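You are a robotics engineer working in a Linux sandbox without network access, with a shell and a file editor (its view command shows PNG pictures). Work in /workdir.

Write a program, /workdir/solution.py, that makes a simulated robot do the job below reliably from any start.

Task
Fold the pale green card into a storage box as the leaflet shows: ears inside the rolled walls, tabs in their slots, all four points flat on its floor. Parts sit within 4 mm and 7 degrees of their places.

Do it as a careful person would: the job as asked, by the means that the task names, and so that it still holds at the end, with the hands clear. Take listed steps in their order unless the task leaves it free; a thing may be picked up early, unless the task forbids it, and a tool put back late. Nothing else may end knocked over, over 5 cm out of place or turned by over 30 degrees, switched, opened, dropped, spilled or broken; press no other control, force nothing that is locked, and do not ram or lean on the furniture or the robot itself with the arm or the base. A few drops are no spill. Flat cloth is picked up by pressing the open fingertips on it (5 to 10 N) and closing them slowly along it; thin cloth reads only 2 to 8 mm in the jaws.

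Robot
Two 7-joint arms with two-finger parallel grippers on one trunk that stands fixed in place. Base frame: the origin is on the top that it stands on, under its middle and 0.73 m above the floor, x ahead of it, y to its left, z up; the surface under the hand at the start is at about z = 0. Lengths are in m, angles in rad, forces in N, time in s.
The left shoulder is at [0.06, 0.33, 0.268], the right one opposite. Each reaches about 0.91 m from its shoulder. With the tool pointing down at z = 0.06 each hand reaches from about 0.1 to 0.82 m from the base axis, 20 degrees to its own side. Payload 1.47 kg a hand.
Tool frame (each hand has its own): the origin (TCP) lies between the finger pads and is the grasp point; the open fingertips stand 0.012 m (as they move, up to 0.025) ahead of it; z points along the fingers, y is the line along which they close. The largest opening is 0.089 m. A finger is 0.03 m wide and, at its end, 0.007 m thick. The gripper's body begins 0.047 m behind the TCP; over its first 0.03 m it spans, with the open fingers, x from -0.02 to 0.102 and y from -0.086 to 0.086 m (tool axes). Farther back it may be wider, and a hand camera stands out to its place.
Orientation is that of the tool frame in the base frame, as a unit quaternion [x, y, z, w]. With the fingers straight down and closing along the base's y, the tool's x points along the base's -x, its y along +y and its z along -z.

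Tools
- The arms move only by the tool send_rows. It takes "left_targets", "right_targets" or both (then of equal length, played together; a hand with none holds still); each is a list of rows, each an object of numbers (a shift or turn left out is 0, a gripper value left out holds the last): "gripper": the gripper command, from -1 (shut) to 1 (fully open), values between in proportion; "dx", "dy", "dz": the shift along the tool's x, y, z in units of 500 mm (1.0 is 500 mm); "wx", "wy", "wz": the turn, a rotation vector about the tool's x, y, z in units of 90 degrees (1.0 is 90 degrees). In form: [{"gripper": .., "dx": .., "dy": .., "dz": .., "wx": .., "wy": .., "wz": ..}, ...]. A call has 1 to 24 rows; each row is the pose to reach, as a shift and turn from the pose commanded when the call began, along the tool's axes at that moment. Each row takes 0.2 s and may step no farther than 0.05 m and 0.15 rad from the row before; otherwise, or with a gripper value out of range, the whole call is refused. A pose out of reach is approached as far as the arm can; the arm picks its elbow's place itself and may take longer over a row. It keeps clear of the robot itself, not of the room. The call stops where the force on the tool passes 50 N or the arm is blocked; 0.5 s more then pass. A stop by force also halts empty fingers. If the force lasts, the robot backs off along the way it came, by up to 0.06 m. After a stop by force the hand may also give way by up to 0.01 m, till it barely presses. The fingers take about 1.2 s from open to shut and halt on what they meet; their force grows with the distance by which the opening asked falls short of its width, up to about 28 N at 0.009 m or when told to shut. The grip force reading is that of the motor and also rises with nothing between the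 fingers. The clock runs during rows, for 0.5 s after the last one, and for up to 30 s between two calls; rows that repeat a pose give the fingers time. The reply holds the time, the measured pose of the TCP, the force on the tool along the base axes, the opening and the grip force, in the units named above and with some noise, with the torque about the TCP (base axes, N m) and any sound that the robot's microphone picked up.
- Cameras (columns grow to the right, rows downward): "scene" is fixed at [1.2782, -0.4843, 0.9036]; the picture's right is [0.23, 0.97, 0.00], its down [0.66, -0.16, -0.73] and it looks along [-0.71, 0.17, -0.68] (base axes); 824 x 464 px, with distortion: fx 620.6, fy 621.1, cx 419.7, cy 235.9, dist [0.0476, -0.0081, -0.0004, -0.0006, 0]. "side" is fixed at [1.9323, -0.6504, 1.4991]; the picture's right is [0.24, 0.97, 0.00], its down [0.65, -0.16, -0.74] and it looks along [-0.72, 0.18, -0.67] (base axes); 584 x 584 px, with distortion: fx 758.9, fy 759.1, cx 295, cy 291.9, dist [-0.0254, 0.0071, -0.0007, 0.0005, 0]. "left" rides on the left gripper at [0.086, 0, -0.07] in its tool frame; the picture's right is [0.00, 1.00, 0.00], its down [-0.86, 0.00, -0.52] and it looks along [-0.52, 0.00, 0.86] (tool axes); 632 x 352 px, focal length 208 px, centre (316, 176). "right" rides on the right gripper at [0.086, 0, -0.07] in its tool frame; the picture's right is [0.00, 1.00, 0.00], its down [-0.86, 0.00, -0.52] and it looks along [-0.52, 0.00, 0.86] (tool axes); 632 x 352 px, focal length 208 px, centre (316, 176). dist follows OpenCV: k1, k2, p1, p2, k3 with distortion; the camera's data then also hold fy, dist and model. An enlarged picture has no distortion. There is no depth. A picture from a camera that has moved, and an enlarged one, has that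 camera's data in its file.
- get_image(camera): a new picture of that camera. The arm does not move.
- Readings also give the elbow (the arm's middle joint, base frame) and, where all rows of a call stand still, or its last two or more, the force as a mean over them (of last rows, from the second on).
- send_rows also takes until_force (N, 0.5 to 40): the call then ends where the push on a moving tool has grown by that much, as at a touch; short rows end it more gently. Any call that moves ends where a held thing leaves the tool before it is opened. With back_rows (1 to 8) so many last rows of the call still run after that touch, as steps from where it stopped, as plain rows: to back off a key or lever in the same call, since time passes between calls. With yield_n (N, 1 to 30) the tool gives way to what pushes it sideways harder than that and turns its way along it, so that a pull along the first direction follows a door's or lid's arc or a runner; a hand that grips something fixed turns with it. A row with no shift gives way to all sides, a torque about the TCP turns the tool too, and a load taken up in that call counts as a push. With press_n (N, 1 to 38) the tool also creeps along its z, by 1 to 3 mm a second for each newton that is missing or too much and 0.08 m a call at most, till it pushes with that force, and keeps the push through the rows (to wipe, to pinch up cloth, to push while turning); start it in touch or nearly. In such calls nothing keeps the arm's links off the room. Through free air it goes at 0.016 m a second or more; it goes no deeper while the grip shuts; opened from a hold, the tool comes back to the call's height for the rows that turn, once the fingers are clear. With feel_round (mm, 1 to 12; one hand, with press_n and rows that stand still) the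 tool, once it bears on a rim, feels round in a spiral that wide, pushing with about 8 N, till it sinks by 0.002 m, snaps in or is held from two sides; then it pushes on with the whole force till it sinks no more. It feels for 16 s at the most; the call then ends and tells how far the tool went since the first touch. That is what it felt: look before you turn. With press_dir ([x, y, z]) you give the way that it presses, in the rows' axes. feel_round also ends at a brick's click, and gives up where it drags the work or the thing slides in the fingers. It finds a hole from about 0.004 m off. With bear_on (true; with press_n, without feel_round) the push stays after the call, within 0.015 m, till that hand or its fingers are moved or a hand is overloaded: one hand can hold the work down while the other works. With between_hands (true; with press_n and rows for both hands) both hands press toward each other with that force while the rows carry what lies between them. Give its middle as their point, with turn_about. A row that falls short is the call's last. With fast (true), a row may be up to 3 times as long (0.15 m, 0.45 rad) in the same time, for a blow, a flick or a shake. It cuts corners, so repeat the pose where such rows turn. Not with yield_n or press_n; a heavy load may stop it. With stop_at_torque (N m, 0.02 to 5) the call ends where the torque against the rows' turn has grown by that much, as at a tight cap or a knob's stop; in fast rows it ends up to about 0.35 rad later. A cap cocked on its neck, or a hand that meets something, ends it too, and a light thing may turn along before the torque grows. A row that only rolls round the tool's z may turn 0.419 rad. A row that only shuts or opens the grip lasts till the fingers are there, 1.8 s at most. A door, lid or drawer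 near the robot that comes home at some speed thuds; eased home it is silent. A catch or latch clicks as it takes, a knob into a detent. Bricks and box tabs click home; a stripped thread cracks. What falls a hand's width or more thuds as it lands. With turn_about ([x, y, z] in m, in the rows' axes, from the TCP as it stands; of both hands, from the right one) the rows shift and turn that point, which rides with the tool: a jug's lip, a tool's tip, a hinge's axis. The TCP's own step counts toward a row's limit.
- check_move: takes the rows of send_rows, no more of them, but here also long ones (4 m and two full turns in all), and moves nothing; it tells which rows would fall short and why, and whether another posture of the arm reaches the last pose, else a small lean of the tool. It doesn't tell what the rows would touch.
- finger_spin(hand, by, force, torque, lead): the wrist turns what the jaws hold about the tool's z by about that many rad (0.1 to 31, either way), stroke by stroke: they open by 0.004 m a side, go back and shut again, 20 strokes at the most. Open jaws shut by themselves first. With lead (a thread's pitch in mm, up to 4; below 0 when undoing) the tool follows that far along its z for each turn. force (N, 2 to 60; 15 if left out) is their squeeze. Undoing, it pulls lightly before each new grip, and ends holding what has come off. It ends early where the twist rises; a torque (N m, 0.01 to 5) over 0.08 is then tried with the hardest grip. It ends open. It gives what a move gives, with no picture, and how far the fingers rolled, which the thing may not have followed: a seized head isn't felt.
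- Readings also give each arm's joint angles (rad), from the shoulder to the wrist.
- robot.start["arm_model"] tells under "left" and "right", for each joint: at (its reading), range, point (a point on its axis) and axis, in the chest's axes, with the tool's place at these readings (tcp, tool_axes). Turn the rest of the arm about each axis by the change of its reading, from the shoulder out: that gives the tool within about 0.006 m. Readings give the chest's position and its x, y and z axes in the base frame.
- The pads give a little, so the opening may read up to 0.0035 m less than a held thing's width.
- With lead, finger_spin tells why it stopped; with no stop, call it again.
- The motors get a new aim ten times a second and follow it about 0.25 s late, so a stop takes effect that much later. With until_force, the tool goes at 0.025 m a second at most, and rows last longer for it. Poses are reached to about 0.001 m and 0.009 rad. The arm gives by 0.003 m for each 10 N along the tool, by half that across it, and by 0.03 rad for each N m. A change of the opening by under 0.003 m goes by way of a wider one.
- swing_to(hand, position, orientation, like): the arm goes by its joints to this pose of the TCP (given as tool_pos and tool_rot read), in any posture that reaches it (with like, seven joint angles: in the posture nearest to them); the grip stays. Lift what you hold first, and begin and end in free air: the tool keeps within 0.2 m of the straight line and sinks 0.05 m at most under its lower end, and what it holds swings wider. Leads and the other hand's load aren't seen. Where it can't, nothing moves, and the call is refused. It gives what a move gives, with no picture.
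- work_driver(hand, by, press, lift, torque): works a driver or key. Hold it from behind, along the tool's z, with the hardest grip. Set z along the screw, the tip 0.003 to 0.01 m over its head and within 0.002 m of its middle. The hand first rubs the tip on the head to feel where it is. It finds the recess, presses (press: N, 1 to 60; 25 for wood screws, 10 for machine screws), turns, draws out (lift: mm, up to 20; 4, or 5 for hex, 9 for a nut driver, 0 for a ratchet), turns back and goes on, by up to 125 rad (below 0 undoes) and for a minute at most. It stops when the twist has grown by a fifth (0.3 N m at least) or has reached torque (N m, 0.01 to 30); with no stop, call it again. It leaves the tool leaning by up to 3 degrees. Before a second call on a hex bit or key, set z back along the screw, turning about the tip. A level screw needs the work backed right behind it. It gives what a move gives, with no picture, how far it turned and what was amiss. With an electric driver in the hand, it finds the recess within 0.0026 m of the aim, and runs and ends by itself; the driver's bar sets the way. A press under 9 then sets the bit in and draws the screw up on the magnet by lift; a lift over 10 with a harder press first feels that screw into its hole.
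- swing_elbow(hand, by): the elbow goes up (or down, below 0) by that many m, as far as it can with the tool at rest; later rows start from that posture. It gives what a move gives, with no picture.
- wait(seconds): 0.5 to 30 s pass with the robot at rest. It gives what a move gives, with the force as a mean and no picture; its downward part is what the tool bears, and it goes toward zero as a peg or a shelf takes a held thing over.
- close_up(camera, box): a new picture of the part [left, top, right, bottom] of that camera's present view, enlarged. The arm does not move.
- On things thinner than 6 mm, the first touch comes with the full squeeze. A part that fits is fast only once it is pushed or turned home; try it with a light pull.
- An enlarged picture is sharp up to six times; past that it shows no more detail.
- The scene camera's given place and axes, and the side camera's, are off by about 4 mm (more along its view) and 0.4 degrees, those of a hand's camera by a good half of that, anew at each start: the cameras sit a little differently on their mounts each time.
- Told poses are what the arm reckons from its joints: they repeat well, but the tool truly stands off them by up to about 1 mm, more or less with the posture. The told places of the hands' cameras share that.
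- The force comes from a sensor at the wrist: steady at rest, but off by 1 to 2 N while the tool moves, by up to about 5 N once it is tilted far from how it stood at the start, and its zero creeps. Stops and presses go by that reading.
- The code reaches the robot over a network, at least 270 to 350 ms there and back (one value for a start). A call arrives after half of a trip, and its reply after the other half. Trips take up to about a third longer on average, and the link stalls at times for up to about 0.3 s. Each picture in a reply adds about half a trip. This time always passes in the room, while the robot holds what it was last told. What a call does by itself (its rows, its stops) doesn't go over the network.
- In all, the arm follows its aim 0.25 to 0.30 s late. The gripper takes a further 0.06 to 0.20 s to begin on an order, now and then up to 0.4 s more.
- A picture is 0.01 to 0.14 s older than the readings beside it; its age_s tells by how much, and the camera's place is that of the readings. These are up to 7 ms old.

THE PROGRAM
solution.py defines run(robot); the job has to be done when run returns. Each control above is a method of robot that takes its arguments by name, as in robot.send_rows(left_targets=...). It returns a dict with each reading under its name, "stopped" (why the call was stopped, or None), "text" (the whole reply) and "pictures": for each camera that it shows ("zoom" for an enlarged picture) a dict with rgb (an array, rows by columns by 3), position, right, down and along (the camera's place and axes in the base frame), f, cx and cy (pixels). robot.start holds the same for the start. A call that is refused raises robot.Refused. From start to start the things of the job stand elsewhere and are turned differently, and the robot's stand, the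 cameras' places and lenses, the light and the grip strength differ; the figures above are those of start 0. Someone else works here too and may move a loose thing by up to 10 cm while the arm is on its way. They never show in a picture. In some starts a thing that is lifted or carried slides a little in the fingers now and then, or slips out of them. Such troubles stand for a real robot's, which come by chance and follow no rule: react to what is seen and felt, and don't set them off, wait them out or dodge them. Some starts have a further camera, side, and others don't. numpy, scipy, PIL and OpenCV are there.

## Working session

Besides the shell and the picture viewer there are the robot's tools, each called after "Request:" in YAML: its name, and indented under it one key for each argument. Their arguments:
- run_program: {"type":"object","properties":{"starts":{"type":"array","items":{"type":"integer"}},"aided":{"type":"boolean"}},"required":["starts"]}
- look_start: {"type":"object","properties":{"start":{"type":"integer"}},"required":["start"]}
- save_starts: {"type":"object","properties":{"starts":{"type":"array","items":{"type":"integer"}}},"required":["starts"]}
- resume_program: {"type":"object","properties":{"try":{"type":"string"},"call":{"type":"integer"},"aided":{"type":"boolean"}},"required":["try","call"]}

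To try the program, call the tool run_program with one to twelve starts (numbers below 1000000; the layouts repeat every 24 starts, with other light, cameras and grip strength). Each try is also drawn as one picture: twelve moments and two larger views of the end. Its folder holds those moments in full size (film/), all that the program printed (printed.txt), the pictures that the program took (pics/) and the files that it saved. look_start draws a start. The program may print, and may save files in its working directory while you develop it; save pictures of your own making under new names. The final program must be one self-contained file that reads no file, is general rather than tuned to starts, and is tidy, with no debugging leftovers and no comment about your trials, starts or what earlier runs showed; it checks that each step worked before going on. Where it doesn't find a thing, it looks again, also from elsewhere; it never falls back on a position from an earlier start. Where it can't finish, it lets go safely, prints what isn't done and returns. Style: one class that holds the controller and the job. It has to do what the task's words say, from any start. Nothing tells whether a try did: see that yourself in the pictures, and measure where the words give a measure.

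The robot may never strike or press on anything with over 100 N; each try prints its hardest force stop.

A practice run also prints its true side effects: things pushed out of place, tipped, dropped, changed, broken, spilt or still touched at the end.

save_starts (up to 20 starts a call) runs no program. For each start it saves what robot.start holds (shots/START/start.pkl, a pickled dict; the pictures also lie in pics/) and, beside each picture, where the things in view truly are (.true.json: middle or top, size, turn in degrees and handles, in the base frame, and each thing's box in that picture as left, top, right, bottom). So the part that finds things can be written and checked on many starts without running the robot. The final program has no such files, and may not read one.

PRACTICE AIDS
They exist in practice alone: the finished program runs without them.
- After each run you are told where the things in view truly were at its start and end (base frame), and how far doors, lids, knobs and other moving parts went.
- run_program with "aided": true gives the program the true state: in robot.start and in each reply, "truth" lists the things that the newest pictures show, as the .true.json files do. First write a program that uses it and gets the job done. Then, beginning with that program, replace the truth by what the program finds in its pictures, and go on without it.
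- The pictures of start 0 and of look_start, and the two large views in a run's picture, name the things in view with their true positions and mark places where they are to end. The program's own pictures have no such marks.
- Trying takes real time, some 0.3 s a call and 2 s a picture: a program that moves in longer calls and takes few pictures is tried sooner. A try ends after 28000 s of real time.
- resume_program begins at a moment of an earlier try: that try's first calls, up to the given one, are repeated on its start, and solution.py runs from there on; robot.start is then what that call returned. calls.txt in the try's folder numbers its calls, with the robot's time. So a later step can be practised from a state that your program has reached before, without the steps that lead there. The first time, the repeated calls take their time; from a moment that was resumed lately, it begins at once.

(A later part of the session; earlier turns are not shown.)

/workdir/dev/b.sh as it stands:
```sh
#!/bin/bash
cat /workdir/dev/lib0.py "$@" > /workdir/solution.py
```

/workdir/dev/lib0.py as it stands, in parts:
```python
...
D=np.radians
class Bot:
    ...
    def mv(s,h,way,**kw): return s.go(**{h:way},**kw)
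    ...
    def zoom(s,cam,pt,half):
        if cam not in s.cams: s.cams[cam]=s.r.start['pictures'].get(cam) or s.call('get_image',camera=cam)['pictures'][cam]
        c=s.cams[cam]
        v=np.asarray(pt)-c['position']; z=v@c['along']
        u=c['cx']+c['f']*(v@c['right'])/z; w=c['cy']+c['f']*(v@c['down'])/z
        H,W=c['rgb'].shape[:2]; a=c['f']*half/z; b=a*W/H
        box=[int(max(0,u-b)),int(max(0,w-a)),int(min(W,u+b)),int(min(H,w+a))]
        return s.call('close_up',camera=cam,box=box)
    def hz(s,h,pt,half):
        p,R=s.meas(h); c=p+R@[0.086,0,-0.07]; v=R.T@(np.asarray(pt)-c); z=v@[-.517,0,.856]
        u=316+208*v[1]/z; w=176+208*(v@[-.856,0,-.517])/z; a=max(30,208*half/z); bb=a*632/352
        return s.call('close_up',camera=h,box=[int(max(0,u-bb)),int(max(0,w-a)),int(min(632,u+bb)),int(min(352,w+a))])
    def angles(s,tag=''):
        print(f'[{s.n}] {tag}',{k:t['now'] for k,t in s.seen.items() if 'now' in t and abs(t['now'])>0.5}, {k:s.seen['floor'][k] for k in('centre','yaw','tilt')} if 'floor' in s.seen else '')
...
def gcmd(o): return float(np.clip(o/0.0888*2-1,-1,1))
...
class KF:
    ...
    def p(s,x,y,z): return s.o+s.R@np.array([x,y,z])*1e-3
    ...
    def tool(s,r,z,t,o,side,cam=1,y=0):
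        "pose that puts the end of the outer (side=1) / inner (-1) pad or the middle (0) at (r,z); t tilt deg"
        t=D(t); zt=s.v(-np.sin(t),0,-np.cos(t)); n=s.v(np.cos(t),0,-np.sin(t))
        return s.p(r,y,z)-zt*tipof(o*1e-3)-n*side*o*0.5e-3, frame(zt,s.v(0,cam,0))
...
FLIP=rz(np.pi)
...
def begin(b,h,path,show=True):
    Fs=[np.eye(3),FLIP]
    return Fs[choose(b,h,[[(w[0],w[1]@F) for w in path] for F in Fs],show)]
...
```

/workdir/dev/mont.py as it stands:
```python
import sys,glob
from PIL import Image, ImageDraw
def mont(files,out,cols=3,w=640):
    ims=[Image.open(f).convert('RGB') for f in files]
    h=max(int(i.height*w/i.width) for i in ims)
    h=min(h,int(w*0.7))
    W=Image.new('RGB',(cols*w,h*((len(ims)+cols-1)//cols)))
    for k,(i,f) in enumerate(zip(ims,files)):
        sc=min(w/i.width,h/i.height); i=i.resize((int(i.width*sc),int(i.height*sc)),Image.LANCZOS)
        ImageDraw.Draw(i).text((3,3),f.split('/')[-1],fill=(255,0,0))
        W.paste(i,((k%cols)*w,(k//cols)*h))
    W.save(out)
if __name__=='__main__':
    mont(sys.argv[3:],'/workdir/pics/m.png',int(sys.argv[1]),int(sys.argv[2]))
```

Request:
resume_program:
  try: "026_start1"
  call: 24
  aided: true

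```text
start 1: the program ran to its end; ended at 73 s after 12 calls; force stops 0; side effects: none; picture: runs/029_start1/film.png
truly, at the start (base frame, m): pale green storage box middle [0.385, 0.436, 0.01], turned -91.0 degrees; pale green storage box left wall middle [0.386, 0.516, 0.01], turned to -0.0 degrees (shut 90.0, open 0.0); pale green storage box left rim middle [0.386, 0.543, 0.01], turned to -0.0 degrees (shut 90.0, open 0.0); pale green storage box left near ear middle [0.458, 0.514, 0.01], turned to -0.0 degrees (shut 90.0, open 0.0); pale green storage box left inner wall middle [0.387, 0.569, 0.01], turned to -0.0 degrees (shut 90.0, open 0.0); pale green storage box back wall middle [0.465, 0.435, 0.01], turned to -0.0 degrees (shut 90.0, open 0.0); pale green storage box left far ear middle [0.314, 0.516, 0.01], turned to -0.0 degrees (shut 90.0, open 0.0); pale green storage box back rim middle [0.492, 0.434, 0.01], turned to -0.0 degrees (shut 90.0, open 0.0); pale green storage box left point middle [0.387, 0.61, 0.01], turned to -0.0 degrees (shut -90.0, open 0.0); pale green storage box front wall middle [0.305, 0.437, 0.01], turned to -0.0 degrees (shut 90.0, open 0.0); pale green storage box back inner wall middle [0.519, 0.434, 0.01], turned to -0.0 degrees (shut 90.0, open 0.0); storage box board middle [0.442, 0.377, 0.005], turned -136.0 degrees; pale green storage box front rim middle [0.277, 0.437, 0.01], turned to -0.0 degrees (shut 90.0, open 0.0); pale green storage box right wall middle [0.384, 0.356, 0.01], turned to -0.0 degrees (shut 90.0, open 0.0); pale green storage box right far ear middle [0.456, 0.355, 0.01], turned to -0.0 degrees (shut 90.0, open 0.0); pale green storage box front inner wall middle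 [0.251, 0.438, 0.01], turned to -0.0 degrees (shut 90.0, open 0.0)
truly, at the end (base frame, m): pale green storage box middle [0.384, 0.427, 0.01], turned -91.0 degrees; pale green storage box left point middle [0.386, 0.496, 0.112], turned to -21.7 degrees (shut -90.0, open 0.0); pale green storage box left inner wall middle [0.386, 0.505, 0.073], turned to 1.6 degrees (shut 90.0, open 0.0); pale green storage box left rim middle [0.386, 0.515, 0.049], turned to 63.2 degrees (shut 90.0, open 0.0); pale green storage box left wall middle [0.386, 0.499, 0.029], turned to 47.4 degrees (shut 90.0, open 0.0); pale green storage box left near ear middle [0.458, 0.497, 0.028], turned to 0.0 degrees (shut 90.0, open 0.0); pale green storage box left far ear middle [0.314, 0.5, 0.028], turned to 0.0 degrees (shut 90.0, open 0.0); pale green storage box back wall middle [0.465, 0.425, 0.01], turned to 0.1 degrees (shut 90.0, open 0.0); pale green storage box front wall middle [0.304, 0.428, 0.01], turned to 0.2 degrees (shut 90.0, open 0.0); pale green storage box back rim middle [0.492, 0.425, 0.01], turned to -0.0 degrees (shut 90.0, open 0.0); pale green storage box front rim middle [0.277, 0.429, 0.01], turned to -0.0 degrees (shut 90.0, open 0.0); storage box board middle [0.442, 0.377, 0.005], turned -136.0 degrees; pale green storage box right wall middle [0.383, 0.347, 0.01], turned to 0.0 degrees (shut 90.0, open 0.0); pale green storage box back inner wall middle [0.518, 0.424, 0.01], turned to -0.0 degrees (shut 90.0, open 0.0); pale green storage box front inner wall middle [0.251, 0.429, 0.01], turned to -0.0 degrees (shut 90.0, open 0.0); pale green storage box right far ear middle [0.455, 0.346, 0.01], turned to 0.1 degrees (shut 90.0, open 0.0)
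truly, parts that move: pale green storage box left wall turns from 90 (shut) to 0 (open) degrees: -0 at the start, -0 to 85.4 on the way, 47.4 at the end; pale green storage box left rim turns from 90 (shut) to 0 (open) degrees: -0 at the start, -0 to 109.3 on the way, 63.2 at the end; pale green storage box left near ear turns from 90 (shut) to 0 (open) degrees: -0 at the start, -0 to -0 on the way, 0 at the end; pale green storage box left inner wall turns from 90 (shut) to 0 (open) degrees: -0 at the start, -0 to 11.8 on the way, 1.6 at the end; pale green storage box back wall turns from 90 (shut) to 0 (open) degrees: -0 at the start, -0 to 0.1 on the way, 0.1 at the end; pale green storage box left far ear turns from 90 (shut) to 0 (open) degrees: -0 at the start, -0 to -0 on the way, 0 at the end; pale green storage box back rim turns from 90 (shut) to 0 (open) degrees: -0 at the start, -0 to -0 on the way, -0 at the end; pale green storage box left point turns from -90 (shut) to 0 (open) degrees: -0 at the start, -58.2 to -0 on the way, -21.7 at the end
OFF right 0.0040162171256046455 [0.183, -0.473, 0.761, 2.604, 1.253, 0.443, -2.793]
[3] alone {'left point': -12.7, 'left inner wall': 10.4, 'left rim': 46.8, 'left wall': 81.8} {'centre': [0.384, 0.436, 0.01], 'yaw': -91.0, 'tilt': 0}
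[5] 70 {'left point': -26.8, 'left inner wall': 11.0, 'left rim': 66.1, 'left wall': 84.8} {'centre': [0.384, 0.435, 0.01], 'yaw': -91.0, 'tilt': 0}
[-0.981, -0.555, 1.021, 2.723, 0.052, 0.714, 3.056]
[8] 110 {'left point': -58.2, 'left inner wall': 9.4, 'left rim': 109.3, 'left wall': 85.4} {'centre': [0.384, 0.435, 0.01], 'yaw': -91.0, 'tilt': 0}
[8]  left t=64.8 err=[-0.7 -0.1  0.3] F=[0.4, 1.1, 0.3] o=0.0027
[-1.262, -0.768, 1.532, 2.738, 0.304, 0.602, 3.06]
[10] back {'left point': -21.7, 'left inner wall': 2.2, 'left rim': 67.6, 'left wall': 51.7} {'centre': [0.384, 0.427, 0.01], 'yaw': -91.0, 'tilt': 0}
[12] free {'left point': -21.7, 'left inner wall': 1.6, 'left rim': 63.2, 'left wall': 47.4} {'centre': [0.384, 0.427, 0.01], 'yaw': -91.0, 'tilt': 0}
```

```bash
cd /workdir
cat > dev/e18.py <<'EOF'
def run(robot):
    b=Bot(robot); W,H='left','right'
    K=KF([0.384,0.427],D(89))
    def look(tag,x=30,z=30,half=0.08):
        b.hz(W,K.p(x,0,z),half); b.angles(tag); print('   F',(K.R.T@np.array(b.last[W+'_force'])).round(1),b.last[W+'_opening'])
    e=lambda a:np.array([np.cos(D(a)),np.sin(D(a))])
    def P(w,be):
        c=np.array([55,1])+50*e(w)+45*e(w+be)+e(w+be-90); return c[0]+np.interp(w+be,[165,195],[6,1]),c[1]
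    inn=lambda r,z,o=88:K.tool(r,z,0,o,-1,1)
    pts=[(100,160),(100,88)]+[P(*a) for a in ((47,65),(65,70),(80,80),(90,95),(92,115))]
    F=begin(b,W,[inn(*p) for p in pts]+[inn(49,5,7)])
    w=lambda r,z,o=88:(inn(r,z,o)[0],inn(r,z,o)[1]@F,gcmd(o*1e-3))
    b.mv(W,[w(*pts[0])]*3+[w(*p) for p in pts[1:3]],step=0.02); look('touch',x=70,z=70)
    b.mv(W,[w(*p) for p in pts[3:5]],step=0.006); look('80',z=50)
    b.mv(W,[w(*p) for p in pts[5:]],step=0.006); look('115')
    r,z=pts[-1]
    b.mv(W,[w(r,z,o) for o in (80,72,64,56,50,46) for _ in range(2)]); look('46')
    b.mv(W,[w(r,z,58-r) for r,z in ((17,25),(21,20),(25,16),(30,12)) for _ in range(2)]); look('30',x=40,z=15,half=0.05)
    b.mv(W,[w(r,z,57-r) for r,z in ((35,9),(40,7),(44,6)) for _ in range(3)]); look('44',x=40,z=15,half=0.05)
    b.mv(W,[w(r,z,56-r) for r,z in ((47,5),(51,5)) for _ in range(3)]); look('51',x=40,z=15,half=0.05)
    b.mv(W,[w(42,8,25)]*4); look('open',x=40,z=15,half=0.05)
    b.mv(W,[w(35,10,45)]*2+[w(35,120,45)]); look('up'); b.zoom('scene',K.p(20,0,20),0.09); b.angles()
EOF
dev/b.sh dev/e18.py; tail -2 runs/029_start1/calls.txt
```

```text
35 72.2 s send_rows
36 72.5 s close_up
```

Request:
resume_program:
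  try: "029_start1"
  call: 36
  aided: true

```text
start 1: the program ran to its end; ended at 107 s after 22 calls; force stops 0; side effects: none; picture: runs/030_start1/film.png
truly, at the start (base frame, m): pale green storage box middle [0.385, 0.436, 0.01], turned -91.0 degrees; pale green storage box left wall middle [0.386, 0.516, 0.01], turned to -0.0 degrees (shut 90.0, open 0.0); pale green storage box left rim middle [0.386, 0.543, 0.01], turned to -0.0 degrees (shut 90.0, open 0.0); pale green storage box left near ear middle [0.458, 0.514, 0.01], turned to -0.0 degrees (shut 90.0, open 0.0); pale green storage box left inner wall middle [0.387, 0.569, 0.01], turned to -0.0 degrees (shut 90.0, open 0.0); pale green storage box back wall middle [0.465, 0.435, 0.01], turned to -0.0 degrees (shut 90.0, open 0.0); pale green storage box left far ear middle [0.314, 0.516, 0.01], turned to -0.0 degrees (shut 90.0, open 0.0); pale green storage box back rim middle [0.492, 0.434, 0.01], turned to -0.0 degrees (shut 90.0, open 0.0); pale green storage box left point middle [0.387, 0.61, 0.01], turned to -0.0 degrees (shut -90.0, open 0.0); pale green storage box front wall middle [0.305, 0.437, 0.01], turned to -0.0 degrees (shut 90.0, open 0.0); pale green storage box back inner wall middle [0.519, 0.434, 0.01], turned to -0.0 degrees (shut 90.0, open 0.0); storage box board middle [0.442, 0.377, 0.005], turned -136.0 degrees; pale green storage box front rim middle [0.277, 0.437, 0.01], turned to -0.0 degrees (shut 90.0, open 0.0); pale green storage box right wall middle [0.384, 0.356, 0.01], turned to -0.0 degrees (shut 90.0, open 0.0); pale green storage box right far ear middle [0.456, 0.355, 0.01], turned to -0.0 degrees (shut 90.0, open 0.0);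 pale green storage box front inner wall middle [0.251, 0.438, 0.01], turned to -0.0 degrees (shut 90.0, open 0.0)
truly, at the end (base frame, m): pale green storage box middle [0.382, 0.428, 0.01], turned -91.0 degrees; pale green storage box left point middle [0.382, 0.465, 0.091], turned to -27.6 degrees (shut -90.0, open 0.0); pale green storage box left inner wall middle [0.383, 0.492, 0.064], turned to 1.7 degrees (shut 90.0, open 0.0); pale green storage box left rim middle [0.383, 0.514, 0.049], turned to 96.0 degrees (shut 90.0, open 0.0); pale green storage box left wall middle [0.383, 0.499, 0.029], turned to 48.1 degrees (shut 90.0, open 0.0); pale green storage box left far ear middle [0.311, 0.5, 0.028], turned to 0.0 degrees (shut 90.0, open 0.0); pale green storage box left near ear middle [0.455, 0.498, 0.028], turned to 0.0 degrees (shut 90.0, open 0.0); pale green storage box front wall middle [0.302, 0.429, 0.01], turned to 0.0 degrees (shut 90.0, open 0.0); pale green storage box back wall middle [0.462, 0.426, 0.01], turned to 0.1 degrees (shut 90.0, open 0.0); pale green storage box front rim middle [0.274, 0.429, 0.01], turned to -0.0 degrees (shut 90.0, open 0.0); pale green storage box back rim middle [0.489, 0.426, 0.01], turned to -0.1 degrees (shut 90.0, open 0.0); storage box board middle [0.442, 0.377, 0.005], turned -136.0 degrees; pale green storage box right wall middle [0.381, 0.347, 0.01], turned to 0.6 degrees (shut 90.0, open 0.0); pale green storage box front inner wall middle [0.248, 0.429, 0.01], turned to -0.0 degrees (shut 90.0, open 0.0); pale green storage box back inner wall middle [0.516, 0.426, 0.01], turned to -0.0 degrees (shut 90.0, open 0.0); pale green storage box right near ear middle [0.309, 0.349, 0.01], turned to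 0.2 degrees (shut 90.0, open 0.0)
truly, parts that move: pale green storage box left wall turns from 90 (shut) to 0 (open) degrees: -0 at the start, -0 to 85.4 on the way, 48.1 at the end; pale green storage box left rim turns from 90 (shut) to 0 (open) degrees: -0 at the start, -0 to 161.3 on the way, 96 at the end; pale green storage box left near ear turns from 90 (shut) to 0 (open) degrees: -0 at the start, -0 to -0 on the way, 0 at the end; pale green storage box left inner wall turns from 90 (shut) to 0 (open) degrees: -0 at the start, -3.5 to 11.8 on the way, 1.7 at the end; pale green storage box back wall turns from 90 (shut) to 0 (open) degrees: -0 at the start, -0 to 0.2 on the way, 0.1 at the end; pale green storage box left far ear turns from 90 (shut) to 0 (open) degrees: -0 at the start, -0 to -0 on the way, 0 at the end; pale green storage box back rim turns from 90 (shut) to 0 (open) degrees: -0 at the start, -0.1 to -0 on the way, -0.1 at the end; pale green storage box left point turns from -90 (shut) to 0 (open) degrees: -0 at the start, -58.4 to -0 on the way, -27.6 at the end
choose [0.36, 0.5] 1 [-0.64 -0.16  0.    2.35  0.    0.95 -0.65]
[4] touch {'left inner wall': 2.0, 'left rim': 70.0, 'left point': -21.3, 'left wall': 48.1} {'centre': [0.384, 0.427, 0.01], 'yaw': -91.0, 'tilt': 0}
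   F [0.2 0.4 0.2] 0.088
[6] 80 {'left rim': 82.4, 'left inner wall': 3.1, 'left wall': 72.5, 'left point': -21.0} {'centre': [0.384, 0.421, 0.01], 'yaw': -91.0, 'tilt': 0}
   F [0.4 0.4 0. ] 0.088
[8] 115 {'left rim': 114.7, 'left wall': 82.0, 'left inner wall': 7.3, 'left point': -21.0} {'centre': [0.384, 0.421, 0.01], 'yaw': -91.0, 'tilt': 0}
   F [0.4 0.1 0.8] 0.0883
[10] 46 {'left inner wall': 6.9, 'left rim': 117.5, 'left wall': 78.6, 'left point': -24.2} {'centre': [0.384, 0.42, 0.01], 'yaw': -91.0, 'tilt': 0}
   F [0.3 0.2 0.2] 0.0456
[12] 30 {'left inner wall': 7.1, 'left wall': 79.9, 'left rim': 147.6, 'left point': -48.4} {'centre': [0.384, 0.42, 0.01], 'yaw': -91.0, 'tilt': 0}
   F [0.5 1.2 1.2] 0.0281
OFF left 0.005772378754883416 [-0.731, 0.017, 0.305, 2.642, 0.045, 0.499, -0.485]
[14] 44 {'left inner wall': 5.6, 'left wall': 82.6, 'left rim': 152.9, 'left point': -58.4, 'right wall': 0.6} {'centre': [0.385, 0.424, 0.01], 'yaw': -91.0, 'tilt': 0}
   F [-5.5  2.7 11.8] 0.0219
OFF left 0.008060176346940789 [-0.733, 0.017, 0.307, 2.646, 0.024, 0.489, -0.469]
[16] 51 {'left inner wall': -3.5, 'left wall': 82.4, 'left rim': 161.3, 'left point': -57.6, 'right wall': 0.7} {'centre': [0.385, 0.425, 0.01], 'yaw': -91.0, 'tilt': 0}
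   F [-17.8   5.1  29.6] 0.0224
OFF left 0.004885645353954834 [-0.737, 0.031, 0.291, 2.653, -0.051, 0.445, -0.415]
[18] open {'left inner wall': 9.2, 'left wall': 66.2, 'left rim': 158.5, 'left point': -51.5, 'right wall': 0.7} {'centre': [0.385, 0.425, 0.01], 'yaw': -91.0, 'tilt': 0}
   F [-10.1   2.4  25.3] 0.0305
OFF left 0.010628029239056822 [-0.798, -0.293, 0.363, 2.59, 0.099, 0.815, -0.531]
[20] up {'left point': -27.6, 'left inner wall': 1.7, 'left rim': 96.0, 'left wall': 48.1, 'right wall': 0.6} {'centre': [0.382, 0.428, 0.01], 'yaw': -91.0, 'tilt': 0}
   F [0.5 0.  0.2] 0.0451
[22]  {'left point': -27.6, 'left inner wall': 1.7, 'left rim': 96.0, 'left wall': 48.1, 'right wall': 0.6} {'centre': [0.382, 0.428, 0.01], 'yaw': -91.0, 'tilt': 0}
```

```bash
cd /workdir; python3 dev/mont.py 3 620 $(ls runs/030_start1/pics/*zoom.png | tail -9)
```

```text
(no output)
```

View /workdir/pics/m.png

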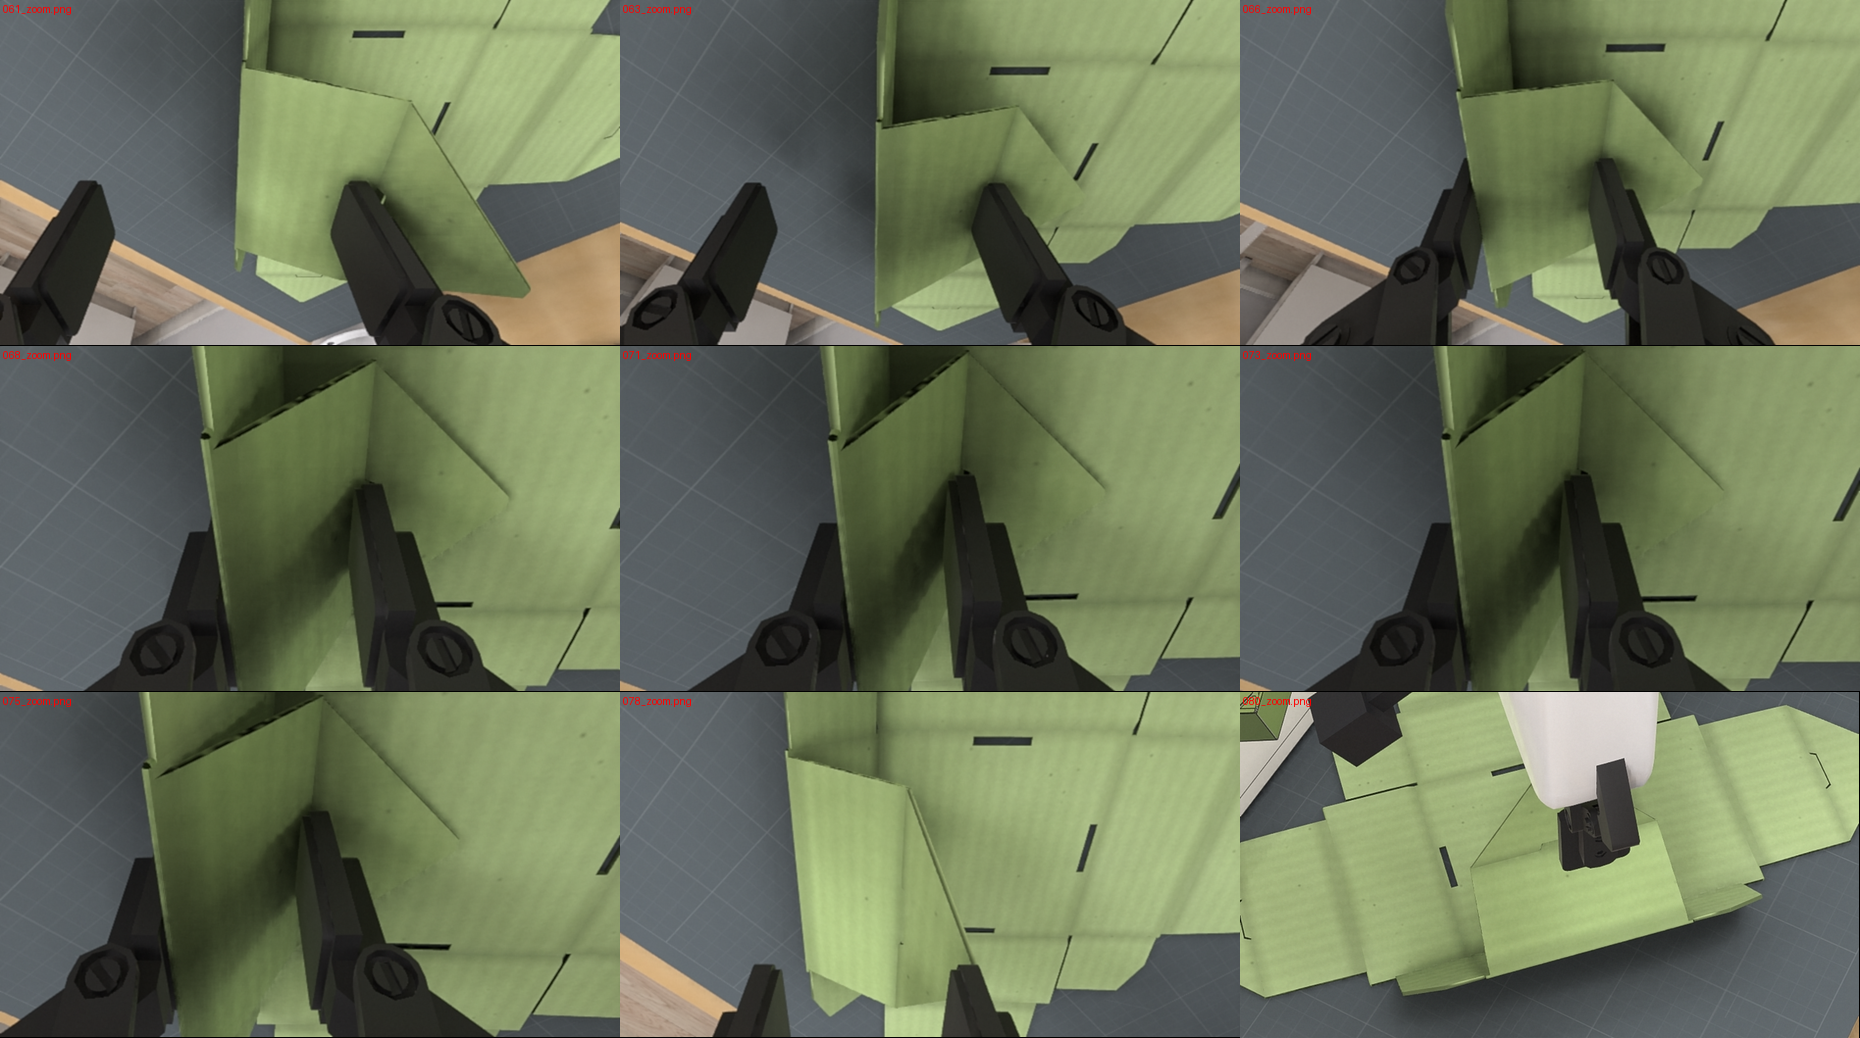

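```bash
cd /workdir
cat > dev/e19.py <<'EOF'
def run(robot):
    b=Bot(robot); W,H='left','right'
    K=KF([0.384,0.420],D(89)); F=FLIP
    def look(tag,x=40,z=25,half=0.05):
        b.hz(W,K.p(x,0,z),half); b.angles(tag); print('   F',(K.R.T@np.array(b.last[W+'_force'])).round(1),b.last[W+'_opening'],b.last[W+'_gripper_force'])
    inn=lambda r,z,o=88:K.tool(r,z,0,o,-1,1)
    w=lambda r,z,o=88:(inn(r,z,o)[0],inn(r,z,o)[1]@F,gcmd(o*1e-3))
    for o,ro in ((24,63),(20,61),(16,59),(12,58),(8,57),(4,56)):
        b.mv(W,[w(ro-o,11,o)]*4); look(str(o))
    b.mv(W,[w(42,11,25)]*4); look('open')
    b.mv(W,[w(35,12,45)]*2+[w(35,120,45)]); look('up',half=0.08)
EOF
dev/b.sh dev/e19.py; sed -n 46,50p runs/030_start1/calls.txt
```

```text
46 92.9 s close_up
47 95.5 s send_rows
48 95.8 s close_up
49 98.7 s send_rows
50 99.0 s close_up
```

Request:
resume_program:
  try: "030_start1"
  call: 48
  aided: true

```text
start 1: the program ran to its end; ended at 115 s after 16 calls; force stops 0; side effects: none; picture: runs/031_start1/film.png
truly, at the start (base frame, m): pale green storage box middle [0.385, 0.436, 0.01], turned -91.0 degrees; pale green storage box left wall middle [0.386, 0.516, 0.01], turned to -0.0 degrees (shut 90.0, open 0.0); pale green storage box left rim middle [0.386, 0.543, 0.01], turned to -0.0 degrees (shut 90.0, open 0.0); pale green storage box left near ear middle [0.458, 0.514, 0.01], turned to -0.0 degrees (shut 90.0, open 0.0); pale green storage box left inner wall middle [0.387, 0.569, 0.01], turned to -0.0 degrees (shut 90.0, open 0.0); pale green storage box back wall middle [0.465, 0.435, 0.01], turned to -0.0 degrees (shut 90.0, open 0.0); pale green storage box left far ear middle [0.314, 0.516, 0.01], turned to -0.0 degrees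 (shut 90.0, open 0.0); pale green storage box back rim middle [0.492, 0.434, 0.01], turned to -0.0 degrees (shut 90.0, open 0.0); pale green storage box left point middle [0.387, 0.61, 0.01], turned to -0.0 degrees (shut -90.0, open 0.0); pale green storage box front wall middle [0.305, 0.437, 0.01], turned to -0.0 degrees (shut 90.0, open 0.0); pale green storage box back inner wall middle [0.519, 0.434, 0.01], turned to -0.0 degrees (shut 90.0, open 0.0); storage box board middle [0.442, 0.377, 0.005], turned -136.0 degrees; pale green storage box front rim middle [0.277, 0.437, 0.01], turned to -0.0 degrees (shut 90.0, open 0.0); pale green storage box right wall middle [0.384, 0.356, 0.01], turned to -0.0 degrees (shut 90.0, open 0.0); pale green storage box right far ear middle [0.456, 0.355, 0.01], turned to -0.0 degrees (shut 90.0, open 0.0); pale green storage box front inner wall middle [0.251, 0.438, 0.01], turned to -0.0 degrees (shut 90.0, open 0.0)
truly, at the end (base frame, m): pale green storage box middle [0.384, 0.422, 0.01], turned -91.0 degrees; pale green storage box left point middle [0.385, 0.461, 0.093], turned to -27.3 degrees (shut -90.0, open 0.0); pale green storage box left inner wall middle [0.385, 0.488, 0.064], turned to 1.6 degrees (shut 90.0, open 0.0); pale green storage box left rim middle [0.385, 0.509, 0.049], turned to 93.7 degrees (shut 90.0, open 0.0); pale green storage box left wall middle [0.385, 0.494, 0.029], turned to 48.0 degrees (shut 90.0, open 0.0); pale green storage box left near ear middle [0.457, 0.493, 0.028], turned to 0.0 degrees (shut 90.0, open 0.0); pale green storage box left far ear middle [0.313, 0.494, 0.028], turned to 0.0 degrees (shut 90.0, open 0.0); pale green storage box back wall middle [0.464, 0.421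, 0.01], turned to 0.1 degrees (shut 90.0, open 0.0); pale green storage box front wall middle [0.304, 0.423, 0.01], turned to 0.0 degrees (shut 90.0, open 0.0); pale green storage box back rim middle [0.492, 0.421, 0.01], turned to -0.1 degrees (shut 90.0, open 0.0); pale green storage box front rim middle [0.277, 0.424, 0.01], turned to -0.0 degrees (shut 90.0, open 0.0); storage box board middle [0.442, 0.377, 0.005], turned -136.0 degrees; pale green storage box right wall middle [0.383, 0.342, 0.01], turned to 0.0 degrees (shut 90.0, open 0.0); pale green storage box back inner wall middle [0.518, 0.42, 0.01], turned to -0.0 degrees (shut 90.0, open 0.0); pale green storage box front inner wall middle [0.25, 0.424, 0.01], turned to -0.0 degrees (shut 90.0, open 0.0); pale green storage box right far ear middle [0.455, 0.342, 0.01], turned to 0.2 degrees (shut 90.0, open 0.0)
truly, parts that move: pale green storage box left wall turns from 90 (shut) to 0 (open) degrees: -0 at the start, -0 to 82.7 on the way, 48 at the end; pale green storage box left rim turns from 90 (shut) to 0 (open) degrees: -0 at the start, -0 to 153.9 on the way, 93.7 at the end; pale green storage box left near ear turns from 90 (shut) to 0 (open) degrees: -0 at the start, -0 to -0 on the way, 0 at the end; pale green storage box left inner wall turns from 90 (shut) to 0 (open) degrees: -0 at the start, -0 to 7.3 on the way, 1.6 at the end; pale green storage box back wall turns from 90 (shut) to 0 (open) degrees: -0 at the start, -0 to 0.2 on the way, 0.1 at the end; pale green storage box left far ear turns from 90 (shut) to 0 (open) degrees: -0 at the start, -0 to -0 on the way, 0 at the end; pale green storage box back rim turns from 90 (shut) to 0 (open) degrees: -0 at the start, -0.1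 to -0 on the way, -0.1 at the end; pale green storage box left point turns from -90 (shut) to 0 (open) degrees: -0 at the start, -58.5 to -0 on the way, -27.3 at the end
[2] 24 {'left inner wall': 6.1, 'left wall': 82.7, 'left rim': 152.3, 'left point': -58.5} {'centre': [0.384, 0.421, 0.01], 'yaw': -91.0, 'tilt': 0}
   F [-0.3  1.1  2.9] 0.0227 1.8
[4] 20 {'left inner wall': 6.1, 'left wall': 82.7, 'left rim': 152.3, 'left point': -58.5} {'centre': [0.384, 0.421, 0.01], 'yaw': -91.0, 'tilt': 0}
   F [-0.3  0.7  3.1] 0.0224 8.8
[6] 16 {'left inner wall': 6.1, 'left wall': 82.7, 'left rim': 152.3, 'left point': -58.5, 'right wall': 1.1} {'centre': [0.384, 0.421, 0.011], 'yaw': -91.0, 'tilt': 1}
   F [-0.8  2.9  6.6] 0.0219 24.0
[8] 12 {'left inner wall': 6.1, 'left wall': 82.7, 'left rim': 152.3, 'left point': -58.5, 'right wall': 1.1} {'centre': [0.384, 0.421, 0.011], 'yaw': -91.0, 'tilt': 1}
   F [-1.6  1.2  6.2] 0.0219 25.0
[10] 8 {'left inner wall': 6.1, 'left wall': 82.7, 'left rim': 152.3, 'left point': -58.5, 'right wall': 1.1} {'centre': [0.385, 0.422, 0.011], 'yaw': -91.0, 'tilt': 1}
   F [-1.7  1.2  6.2] 0.0219 24.5
[12] 4 {'left inner wall': 6.1, 'left wall': 82.7, 'left rim': 152.3, 'left point': -58.5, 'right wall': 1.1} {'centre': [0.385, 0.423, 0.011], 'yaw': -91.0, 'tilt': 1}
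   F [-3.9  0.3  6.3] 0.0219 24.4
[14] open {'left inner wall': 5.5, 'left wall': 80.5, 'left rim': 153.9, 'left point': -57.0} {'centre': [0.385, 0.422, 0.01], 'yaw': -91.0, 'tilt': 0}
   F [0.1 0.6 0.4] 0.0248 2.7
[16] up {'left point': -27.3, 'left inner wall': 1.6, 'left rim': 93.7, 'left wall': 48.0} {'centre': [0.384, 0.422, 0.01], 'yaw': -91.0, 'tilt': 0}
   F [-0.   0.2  0.2] 0.0451 0.1
```

```bash
cd /workdir
cat > dev/e20.py <<'EOF'
def run(robot):
    b=Bot(robot); W,H='left','right'
    K=KF([0.385,0.436],D(89))
    def look(tag,x=110,z=30,half=0.07):
        b.hz(W,K.p(x,0,z),half); b.angles(tag); print('   F',(K.R.T@np.array(b.last[W+'_force'])).round(1),b.last[W+'_opening'])
    p,R=b.cmd[W]; cam=-1
    pad=lambda r,z,o=60: (*K.tool(r,z,0,o,1,cam),gcmd(o*1e-3))
    b.mv(W,[(p+[0,0.005,0.05],R),pad(209,50),pad(209,50),pad(207,12),pad(206,6),pad(206,6)]); print(b.last['left_joint angles'])
    b.mv(W,[pad(*a) for a in ((199,6),(196,12),(191,18),(184,23),(174,22),(166,17),(160,13),(158.5,13))],step=0.004); look('up',x=150)
    b.mv(W,[pad(158.5,13,o) for o in (50,40,30,20,10) for _ in range(2)]+[pad(157,13,0)]*5); look('pinch',x=150)
    d=12
    e=lambda a:np.array([np.cos(D(a)),np.sin(D(a))])
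    at=lambda c:K.tool(c[0],c[1]+d,0,0,0,cam)
    br=lambda a:at(np.array([110,1])+(47-min(1.5,a/10))*e(a))
    b.mv(W,[br(a) for a in range(5,31,5)]+[br(30)]); look('30',x=140)
    b.mv(W,[br(a) for a in range(35,61,5)]+[br(60)]); look('60',x=130)
    b.mv(W,[br(a) for a in range(65,111,5)]+[br(110)]*10); look('110')
    up=lambda a,L=72:at(np.array([55,1])+L*e(a))
    b.mv(W,[up(a,L) for a,L in ((52,62),(60,66),(70,70),(80,72),(90,72),(100,72))],step=0.008); look('w60',x=60,z=40)
    b.mv(W,[up(a,L) for a,L in ((110,72),(120,72),(130,70),(140,66),(150,60))]+[up(150,60)]*8,step=0.008); look('w100',x=30,z=40)
    b.mv(W,[up(a,L) for a,L in ((140,66),(125,72),(110,76),(100,78))],step=0.008)
    p,R=b.cmd[W]
    b.mv(W,[(p,R,gcmd(0.05))]*4+[(p+[0,0,0.07],R)]); look('free',x=50,z=50)
EOF
dev/b.sh dev/e20.py
```

```text
(no output)
```

Request:
resume_program:
  try: "024_start1"
  call: 16
  aided: true

```text
start 1: the program ran to its end; ended at 73 s after 18 calls; force stops 0; side effects: storage is still touched; picture: runs/032_start1/film.png
truly, at the start (base frame, m): pale green storage box middle [0.385, 0.436, 0.01], turned -91.0 degrees; pale green storage box left wall middle [0.386, 0.516, 0.01], turned to -0.0 degrees (shut 90.0, open 0.0); pale green storage box left rim middle [0.386, 0.543, 0.01], turned to -0.0 degrees (shut 90.0, open 0.0); pale green storage box left near ear middle [0.458, 0.514, 0.01], turned to -0.0 degrees (shut 90.0, open 0.0); pale green storage box left inner wall middle [0.387, 0.569, 0.01], turned to -0.0 degrees (shut 90.0, open 0.0); pale green storage box back wall middle [0.465, 0.435, 0.01], turned to -0.0 degrees (shut 90.0, open 0.0); pale green storage box left far ear middle [0.314, 0.516, 0.01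], turned to -0.0 degrees (shut 90.0, open 0.0); pale green storage box back rim middle [0.492, 0.434, 0.01], turned to -0.0 degrees (shut 90.0, open 0.0); pale green storage box left point middle [0.387, 0.61, 0.01], turned to -0.0 degrees (shut -90.0, open 0.0); pale green storage box front wall middle [0.305, 0.437, 0.01], turned to -0.0 degrees (shut 90.0, open 0.0); pale green storage box back inner wall middle [0.519, 0.434, 0.01], turned to -0.0 degrees (shut 90.0, open 0.0); storage box board middle [0.442, 0.377, 0.005], turned -136.0 degrees; pale green storage box front rim middle [0.277, 0.437, 0.01], turned to -0.0 degrees (shut 90.0, open 0.0); pale green storage box right wall middle [0.384, 0.356, 0.01], turned to -0.0 degrees (shut 90.0, open 0.0); pale green storage box right far ear middle [0.456, 0.355, 0.01], turned to -0.0 degrees (shut 90.0, open 0.0); pale green storage box front inner wall middle [0.251, 0.438, 0.01], turned to -0.0 degrees (shut 90.0, open 0.0)
truly, at the end (base frame, m): pale green storage box middle [0.384, 0.437, 0.01], turned -91.0 degrees; pale green storage box right wall middle [0.383, 0.357, 0.01], turned to 0.4 degrees (shut 90.0, open 0.0); pale green storage box right rim middle [0.383, 0.329, 0.01], turned to -0.0 degrees (shut 90.0, open 0.0); storage box board middle [0.442, 0.377, 0.005], turned -136.0 degrees; pale green storage box right near ear middle [0.311, 0.358, 0.01], turned to 0.0 degrees (shut 90.0, open 0.0); pale green storage box right far ear middle [0.455, 0.357, 0.01], turned to 0.0 degrees (shut 90.0, open 0.0); pale green storage box right inner wall middle [0.383, 0.303, 0.011], turned to -0.0 degrees (shut 90.0, open 0.0); pale green storage box front wall middle [0.304, 0.438, 0.01], turned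 to 0.1 degrees (shut 90.0, open 0.0); pale green storage box left point middle [0.386, 0.519, 0.112], turned to -45.4 degrees (shut -90.0, open 0.0); pale green storage box back wall middle [0.465, 0.436, 0.01], turned to 0.0 degrees (shut 90.0, open 0.0); pale green storage box front rim middle [0.277, 0.438, 0.01], turned to -0.0 degrees (shut 90.0, open 0.0); pale green storage box left wall middle [0.385, 0.509, 0.029], turned to 48.4 degrees (shut 90.0, open 0.0); pale green storage box back rim middle [0.492, 0.435, 0.01], turned to -0.0 degrees (shut 90.0, open 0.0); pale green storage box left inner wall middle [0.386, 0.518, 0.075], turned to 5.3 degrees (shut 90.0, open 0.0); pale green storage box right point middle [0.382, 0.263, 0.011], turned to -0.0 degrees (shut -90.0, open 0.0); pale green storage box left far ear middle [0.313, 0.509, 0.028], turned to 0.4 degrees (shut 90.0, open 0.0)
truly, parts that move: pale green storage box left wall turns from 90 (shut) to 0 (open) degrees: -0 at the start, -0.1 to 92.5 on the way, 48.4 at the end; pale green storage box left rim turns from 90 (shut) to 0 (open) degrees: -0 at the start, -0 to 92.3 on the way, 64.2 at the end; pale green storage box left near ear turns from 90 (shut) to 0 (open) degrees: -0 at the start, -0 to 0.4 on the way, 0.4 at the end; pale green storage box left inner wall turns from 90 (shut) to 0 (open) degrees: -0 at the start, -0 to 16.1 on the way, 5.3 at the end; pale green storage box back wall turns from 90 (shut) to 0 (open) degrees: -0 at the start, -0 to -0 on the way, 0 at the end; pale green storage box left far ear turns from 90 (shut) to 0 (open) degrees: -0 at the start, -0 to 0.4 on the way, 0.4 at the end; pale green storage box back rim turns from 90 (shut) to 0 (open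) degrees: -0 at the start, -0 to -0 on the way, -0 at the end; pale green storage box left point turns from -90 (shut) to 0 (open) degrees: -0 at the start, -105.9 to 83.6 on the way, -45.4 at the end
[-1.103, 0.251, 0.377, 2.384, -0.175, 0.529, -0.606]
[3] up {'left inner wall': 2.9, 'left point': 83.2, 'left rim': 2.5} {'centre': [0.385, 0.436, 0.01], 'yaw': -91.0, 'tilt': 0}
   F [1.  0.4 0.5] 0.0608
[5] pinch {'left point': 83.5, 'left inner wall': 3.3, 'left rim': 2.8} {'centre': [0.385, 0.436, 0.01], 'yaw': -91.0, 'tilt': 0}
   F [ 0.5 -0.4  0. ] 0.0019
[7] 30 {'left point': 59.5, 'left inner wall': 13.5, 'left rim': 13.6, 'left wall': 3.5} {'centre': [0.385, 0.436, 0.01], 'yaw': -91.0, 'tilt': 0}
   F [ 3.  -1.   0.6] 0.0019
[9] 60 {'left point': 31.2, 'left inner wall': 15.9, 'left rim': 41.3, 'left wall': 1.7} {'centre': [0.385, 0.436, 0.01], 'yaw': -91.0, 'tilt': 0}
   F [1.5 0.3 0.7] 0.0019
[11] 110 {'left point': -13.8, 'left inner wall': 14.2, 'left rim': 89.6} {'centre': [0.385, 0.437, 0.01], 'yaw': -91.0, 'tilt': 0}
   F [ 0.1 -0.3  3.5] 0.0019
[13] w60 {'left point': -50.2, 'right wall': 0.6, 'left inner wall': 8.7, 'left rim': 73.1, 'left wall': 58.5} {'centre': [0.385, 0.437, 0.01], 'yaw': -91.0, 'tilt': 0}
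   F [ 1.  -1.3  0.2] 0.0019
[15] w100 {'left point': -105.9, 'left inner wall': 11.0, 'right wall': 0.6, 'left rim': 92.3, 'left wall': 92.5} {'centre': [0.385, 0.437, 0.01], 'yaw': -91.0, 'tilt': 0}
   F [0.6 0.7 1.7] 0.0019
[18] free {'left point': -45.4, 'left wall': 48.4, 'left inner wall': 5.3} {'centre': [0.384, 0.437, 0.01], 'yaw': -91.0, 'tilt': 0}
   F [-0.   0.2  0. ] 0.0497
```

```bash
cd /workdir; cat > dev/e21.py <<'EOF'
def run(robot):
    b=Bot(robot); W,H='left','right'
    K=KF([0.385,0.436],D(89)); cam=-1
    def look(tag,x=110,z=30,half=0.07):
        b.hz(W,K.p(x,0,z),half); b.angles(tag); print('   F',(K.R.T@np.array(b.last[W+'_force'])).round(1),b.last[W+'_opening'])
    e=lambda a:np.array([np.cos(D(a)),np.sin(D(a))])
    at=lambda c:K.tool(c[0],c[1]+d,0,0,0,cam)
    d=0
    b.mv(W,[at((157,1))],until_force=2,step=0.001); d=(b.cmd[W][0]-at((157,1))[0])[2]*1e3; print('d',d); look('down')
    br=lambda a:at(np.array([110,1])+(47-min(1.5,a/10))*e(a))
    b.mv(W,[br(a) for a in range(5,31,5)]+[br(30)]*2); look('30',x=140)
    b.mv(W,[br(a) for a in range(35,61,5)]+[br(60)]*2); look('60',x=130)
    b.mv(W,[br(a) for a in range(65,111,5)]+[br(110)]*10); look('110')
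    up=lambda a,L=72:at(np.array([55,1])+L*e(a))
    b.mv(W,[up(a,L) for a,L in ((52,62),(60,66),(70,70),(80,72),(90,72),(100,72))],step=0.008); look('w60',x=60,z=40)
    b.mv(W,[up(a,L) for a,L in ((110,72),(120,72),(130,70),(140,66),(150,60))]+[up(150,60)]*8,step=0.008); look('w100',x=30,z=40)
    b.mv(W,[up(a,L) for a,L in ((140,66),(125,72),(110,76),(95,82),(85,84))],step=0.008)
    p,R=b.cmd[W]
    b.mv(W,[(p,R,gcmd(0.05))]*4+[(p+[0,0,0.07],R)]); look('free',x=50,z=50)
EOF
dev/b.sh dev/e21.py
```

```text
(no output)
```

Request:
resume_program:
  try: "032_start1"
  call: 21
  aided: true

```text
start 1: the program ran to its end; ended at 76 s after 15 calls; force stops 0; side effects: storage is still touched; picture: runs/033_start1/film.png
truly, at the start (base frame, m): pale green storage box middle [0.385, 0.436, 0.01], turned -91.0 degrees; pale green storage box left wall middle [0.386, 0.516, 0.01], turned to -0.0 degrees (shut 90.0, open 0.0); pale green storage box left rim middle [0.386, 0.543, 0.01], turned to -0.0 degrees (shut 90.0, open 0.0); pale green storage box left near ear middle [0.458, 0.514, 0.01], turned to -0.0 degrees (shut 90.0, open 0.0); pale green storage box left inner wall middle [0.387, 0.569, 0.01], turned to -0.0 degrees (shut 90.0, open 0.0); pale green storage box back wall middle [0.465, 0.435, 0.01], turned to -0.0 degrees (shut 90.0, open 0.0); pale green storage box left far ear middle [0.314, 0.516, 0.01], turned to -0.0 degrees (shut 90.0, open 0.0); pale green storage box back rim middle [0.492, 0.434, 0.01], turned to -0.0 degrees (shut 90.0, open 0.0); pale green storage box left point middle [0.387, 0.61, 0.01], turned to -0.0 degrees (shut -90.0, open 0.0); pale green storage box front wall middle [0.305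, 0.437, 0.01], turned to -0.0 degrees (shut 90.0, open 0.0); pale green storage box back inner wall middle [0.519, 0.434, 0.01], turned to -0.0 degrees (shut 90.0, open 0.0); storage box board middle [0.442, 0.377, 0.005], turned -136.0 degrees; pale green storage box front rim middle [0.277, 0.437, 0.01], turned to -0.0 degrees (shut 90.0, open 0.0); pale green storage box right wall middle [0.384, 0.356, 0.01], turned to -0.0 degrees (shut 90.0, open 0.0); pale green storage box right far ear middle [0.456, 0.355, 0.01], turned to -0.0 degrees (shut 90.0, open 0.0); pale green storage box front inner wall middle [0.251, 0.438, 0.01], turned to -0.0 degrees (shut 90.0, open 0.0)
truly, at the end (base frame, m): pale green storage box middle [0.385, 0.438, 0.01], turned -91.0 degrees; pale green storage box right wall middle [0.384, 0.358, 0.01], turned to 0.3 degrees (shut 90.0, open 0.0); pale green storage box right rim middle [0.383, 0.33, 0.01], turned to -0.0 degrees (shut 90.0, open 0.0); storage box board middle [0.442, 0.377, 0.005], turned -136.0 degrees; pale green storage box right near ear middle [0.312, 0.359, 0.01], turned to 0.1 degrees (shut 90.0, open 0.0); pale green storage box left point middle [0.386, 0.511, 0.112], turned to -50.7 degrees (shut -90.0, open 0.0); pale green storage box right far ear middle [0.456, 0.357, 0.01], turned to 0.0 degrees (shut 90.0, open 0.0); pale green storage box right inner wall middle [0.383, 0.304, 0.01], turned to -0.0 degrees (shut 90.0, open 0.0); pale green storage box front wall middle [0.305, 0.439, 0.01], turned to 0.1 degrees (shut 90.0, open 0.0); pale green storage box back wall middle [0.465, 0.436, 0.01], turned to 0.1 degrees (shut 90.0, open 0.0); pale green storage box front rim middle [0.277, 0.439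, 0.01], turned to -0.0 degrees (shut 90.0, open 0.0); pale green storage box left wall middle [0.386, 0.508, 0.03], turned to 53.2 degrees (shut 90.0, open 0.0); pale green storage box left inner wall middle [0.386, 0.515, 0.076], turned to 55.7 degrees (shut 90.0, open 0.0); pale green storage box back rim middle [0.492, 0.436, 0.01], turned to -0.0 degrees (shut 90.0, open 0.0); pale green storage box right point middle [0.382, 0.264, 0.011], turned to -0.0 degrees (shut -90.0, open 0.0); pale green storage box left far ear middle [0.314, 0.508, 0.03], turned to 0.3 degrees (shut 90.0, open 0.0)
truly, parts that move: pale green storage box left wall turns from 90 (shut) to 0 (open) degrees: -0 at the start, -0.1 to 100.9 on the way, 53.2 at the end; pale green storage box left rim turns from 90 (shut) to 0 (open) degrees: -0 at the start, -0 to 18.4 on the way, 7.5 at the end; pale green storage box left near ear turns from 90 (shut) to 0 (open) degrees: -0 at the start, -0 to 0.3 on the way, 0.3 at the end; pale green storage box left inner wall turns from 90 (shut) to 0 (open) degrees: -0 at the start, -0 to 101.5 on the way, 55.7 at the end; pale green storage box back wall turns from 90 (shut) to 0 (open) degrees: -0 at the start, -0 to 0.1 on the way, 0.1 at the end; pale green storage box left far ear turns from 90 (shut) to 0 (open) degrees: -0 at the start, -0 to 0.3 on the way, 0.3 at the end; pale green storage box back rim turns from 90 (shut) to 0 (open) degrees: -0 at the start, -0 to -0 on the way, -0 at the end; pale green storage box left point turns from -90 (shut) to 0 (open) degrees: -0 at the start, -117.2 to 88.4 on the way, -50.7 at the end
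d 8.24930850235242
[2] down {'left point': 88.3, 'left inner wall': 1.0, 'left rim': 0.6} {'centre': [0.385, 0.436, 0.01], 'yaw': -91.0, 'tilt': 0}
   F [0.8 1.  0.7] 0.0019
[4] 30 {'left point': 60.6, 'left inner wall': 14.9, 'left rim': 14.9} {'centre': [0.385, 0.436, 0.01], 'yaw': -91.0, 'tilt': 0}
   F [3.7 0.7 0.8] 0.0019
[6] 60 {'left point': 31.2, 'left inner wall': 40.9, 'left rim': 18.4} {'centre': [0.385, 0.436, 0.01], 'yaw': -91.0, 'tilt': 0}
   F [3.2 1.6 2.7] 0.0019
[8] 110 {'left point': -19.7, 'left inner wall': 101.5, 'left rim': 8.3} {'centre': [0.385, 0.437, 0.01], 'yaw': -91.0, 'tilt': 0}
   F [-0.2 -0.8  2.5] 0.0019
[10] w60 {'left point': -58.1, 'left inner wall': 77.9, 'left rim': 11.2, 'left wall': 59.2} {'centre': [0.385, 0.437, 0.01], 'yaw': -91.0, 'tilt': 0}
   F [ 1.  -1.8  0.4] 0.0019
[12] w100 {'left point': -117.1, 'left inner wall': 93.3, 'left rim': 13.1, 'left wall': 100.9} {'centre': [0.385, 0.437, 0.01], 'yaw': -91.0, 'tilt': 0}
   F [-0.2 -0.8  1.2] 0.0019
[15] free {'left point': -50.7, 'left wall': 53.2, 'left inner wall': 55.7} {'centre': [0.385, 0.438, 0.01], 'yaw': -91.0, 'tilt': 0}
   F [ 0.5  0.1 -0.1] 0.0497
```

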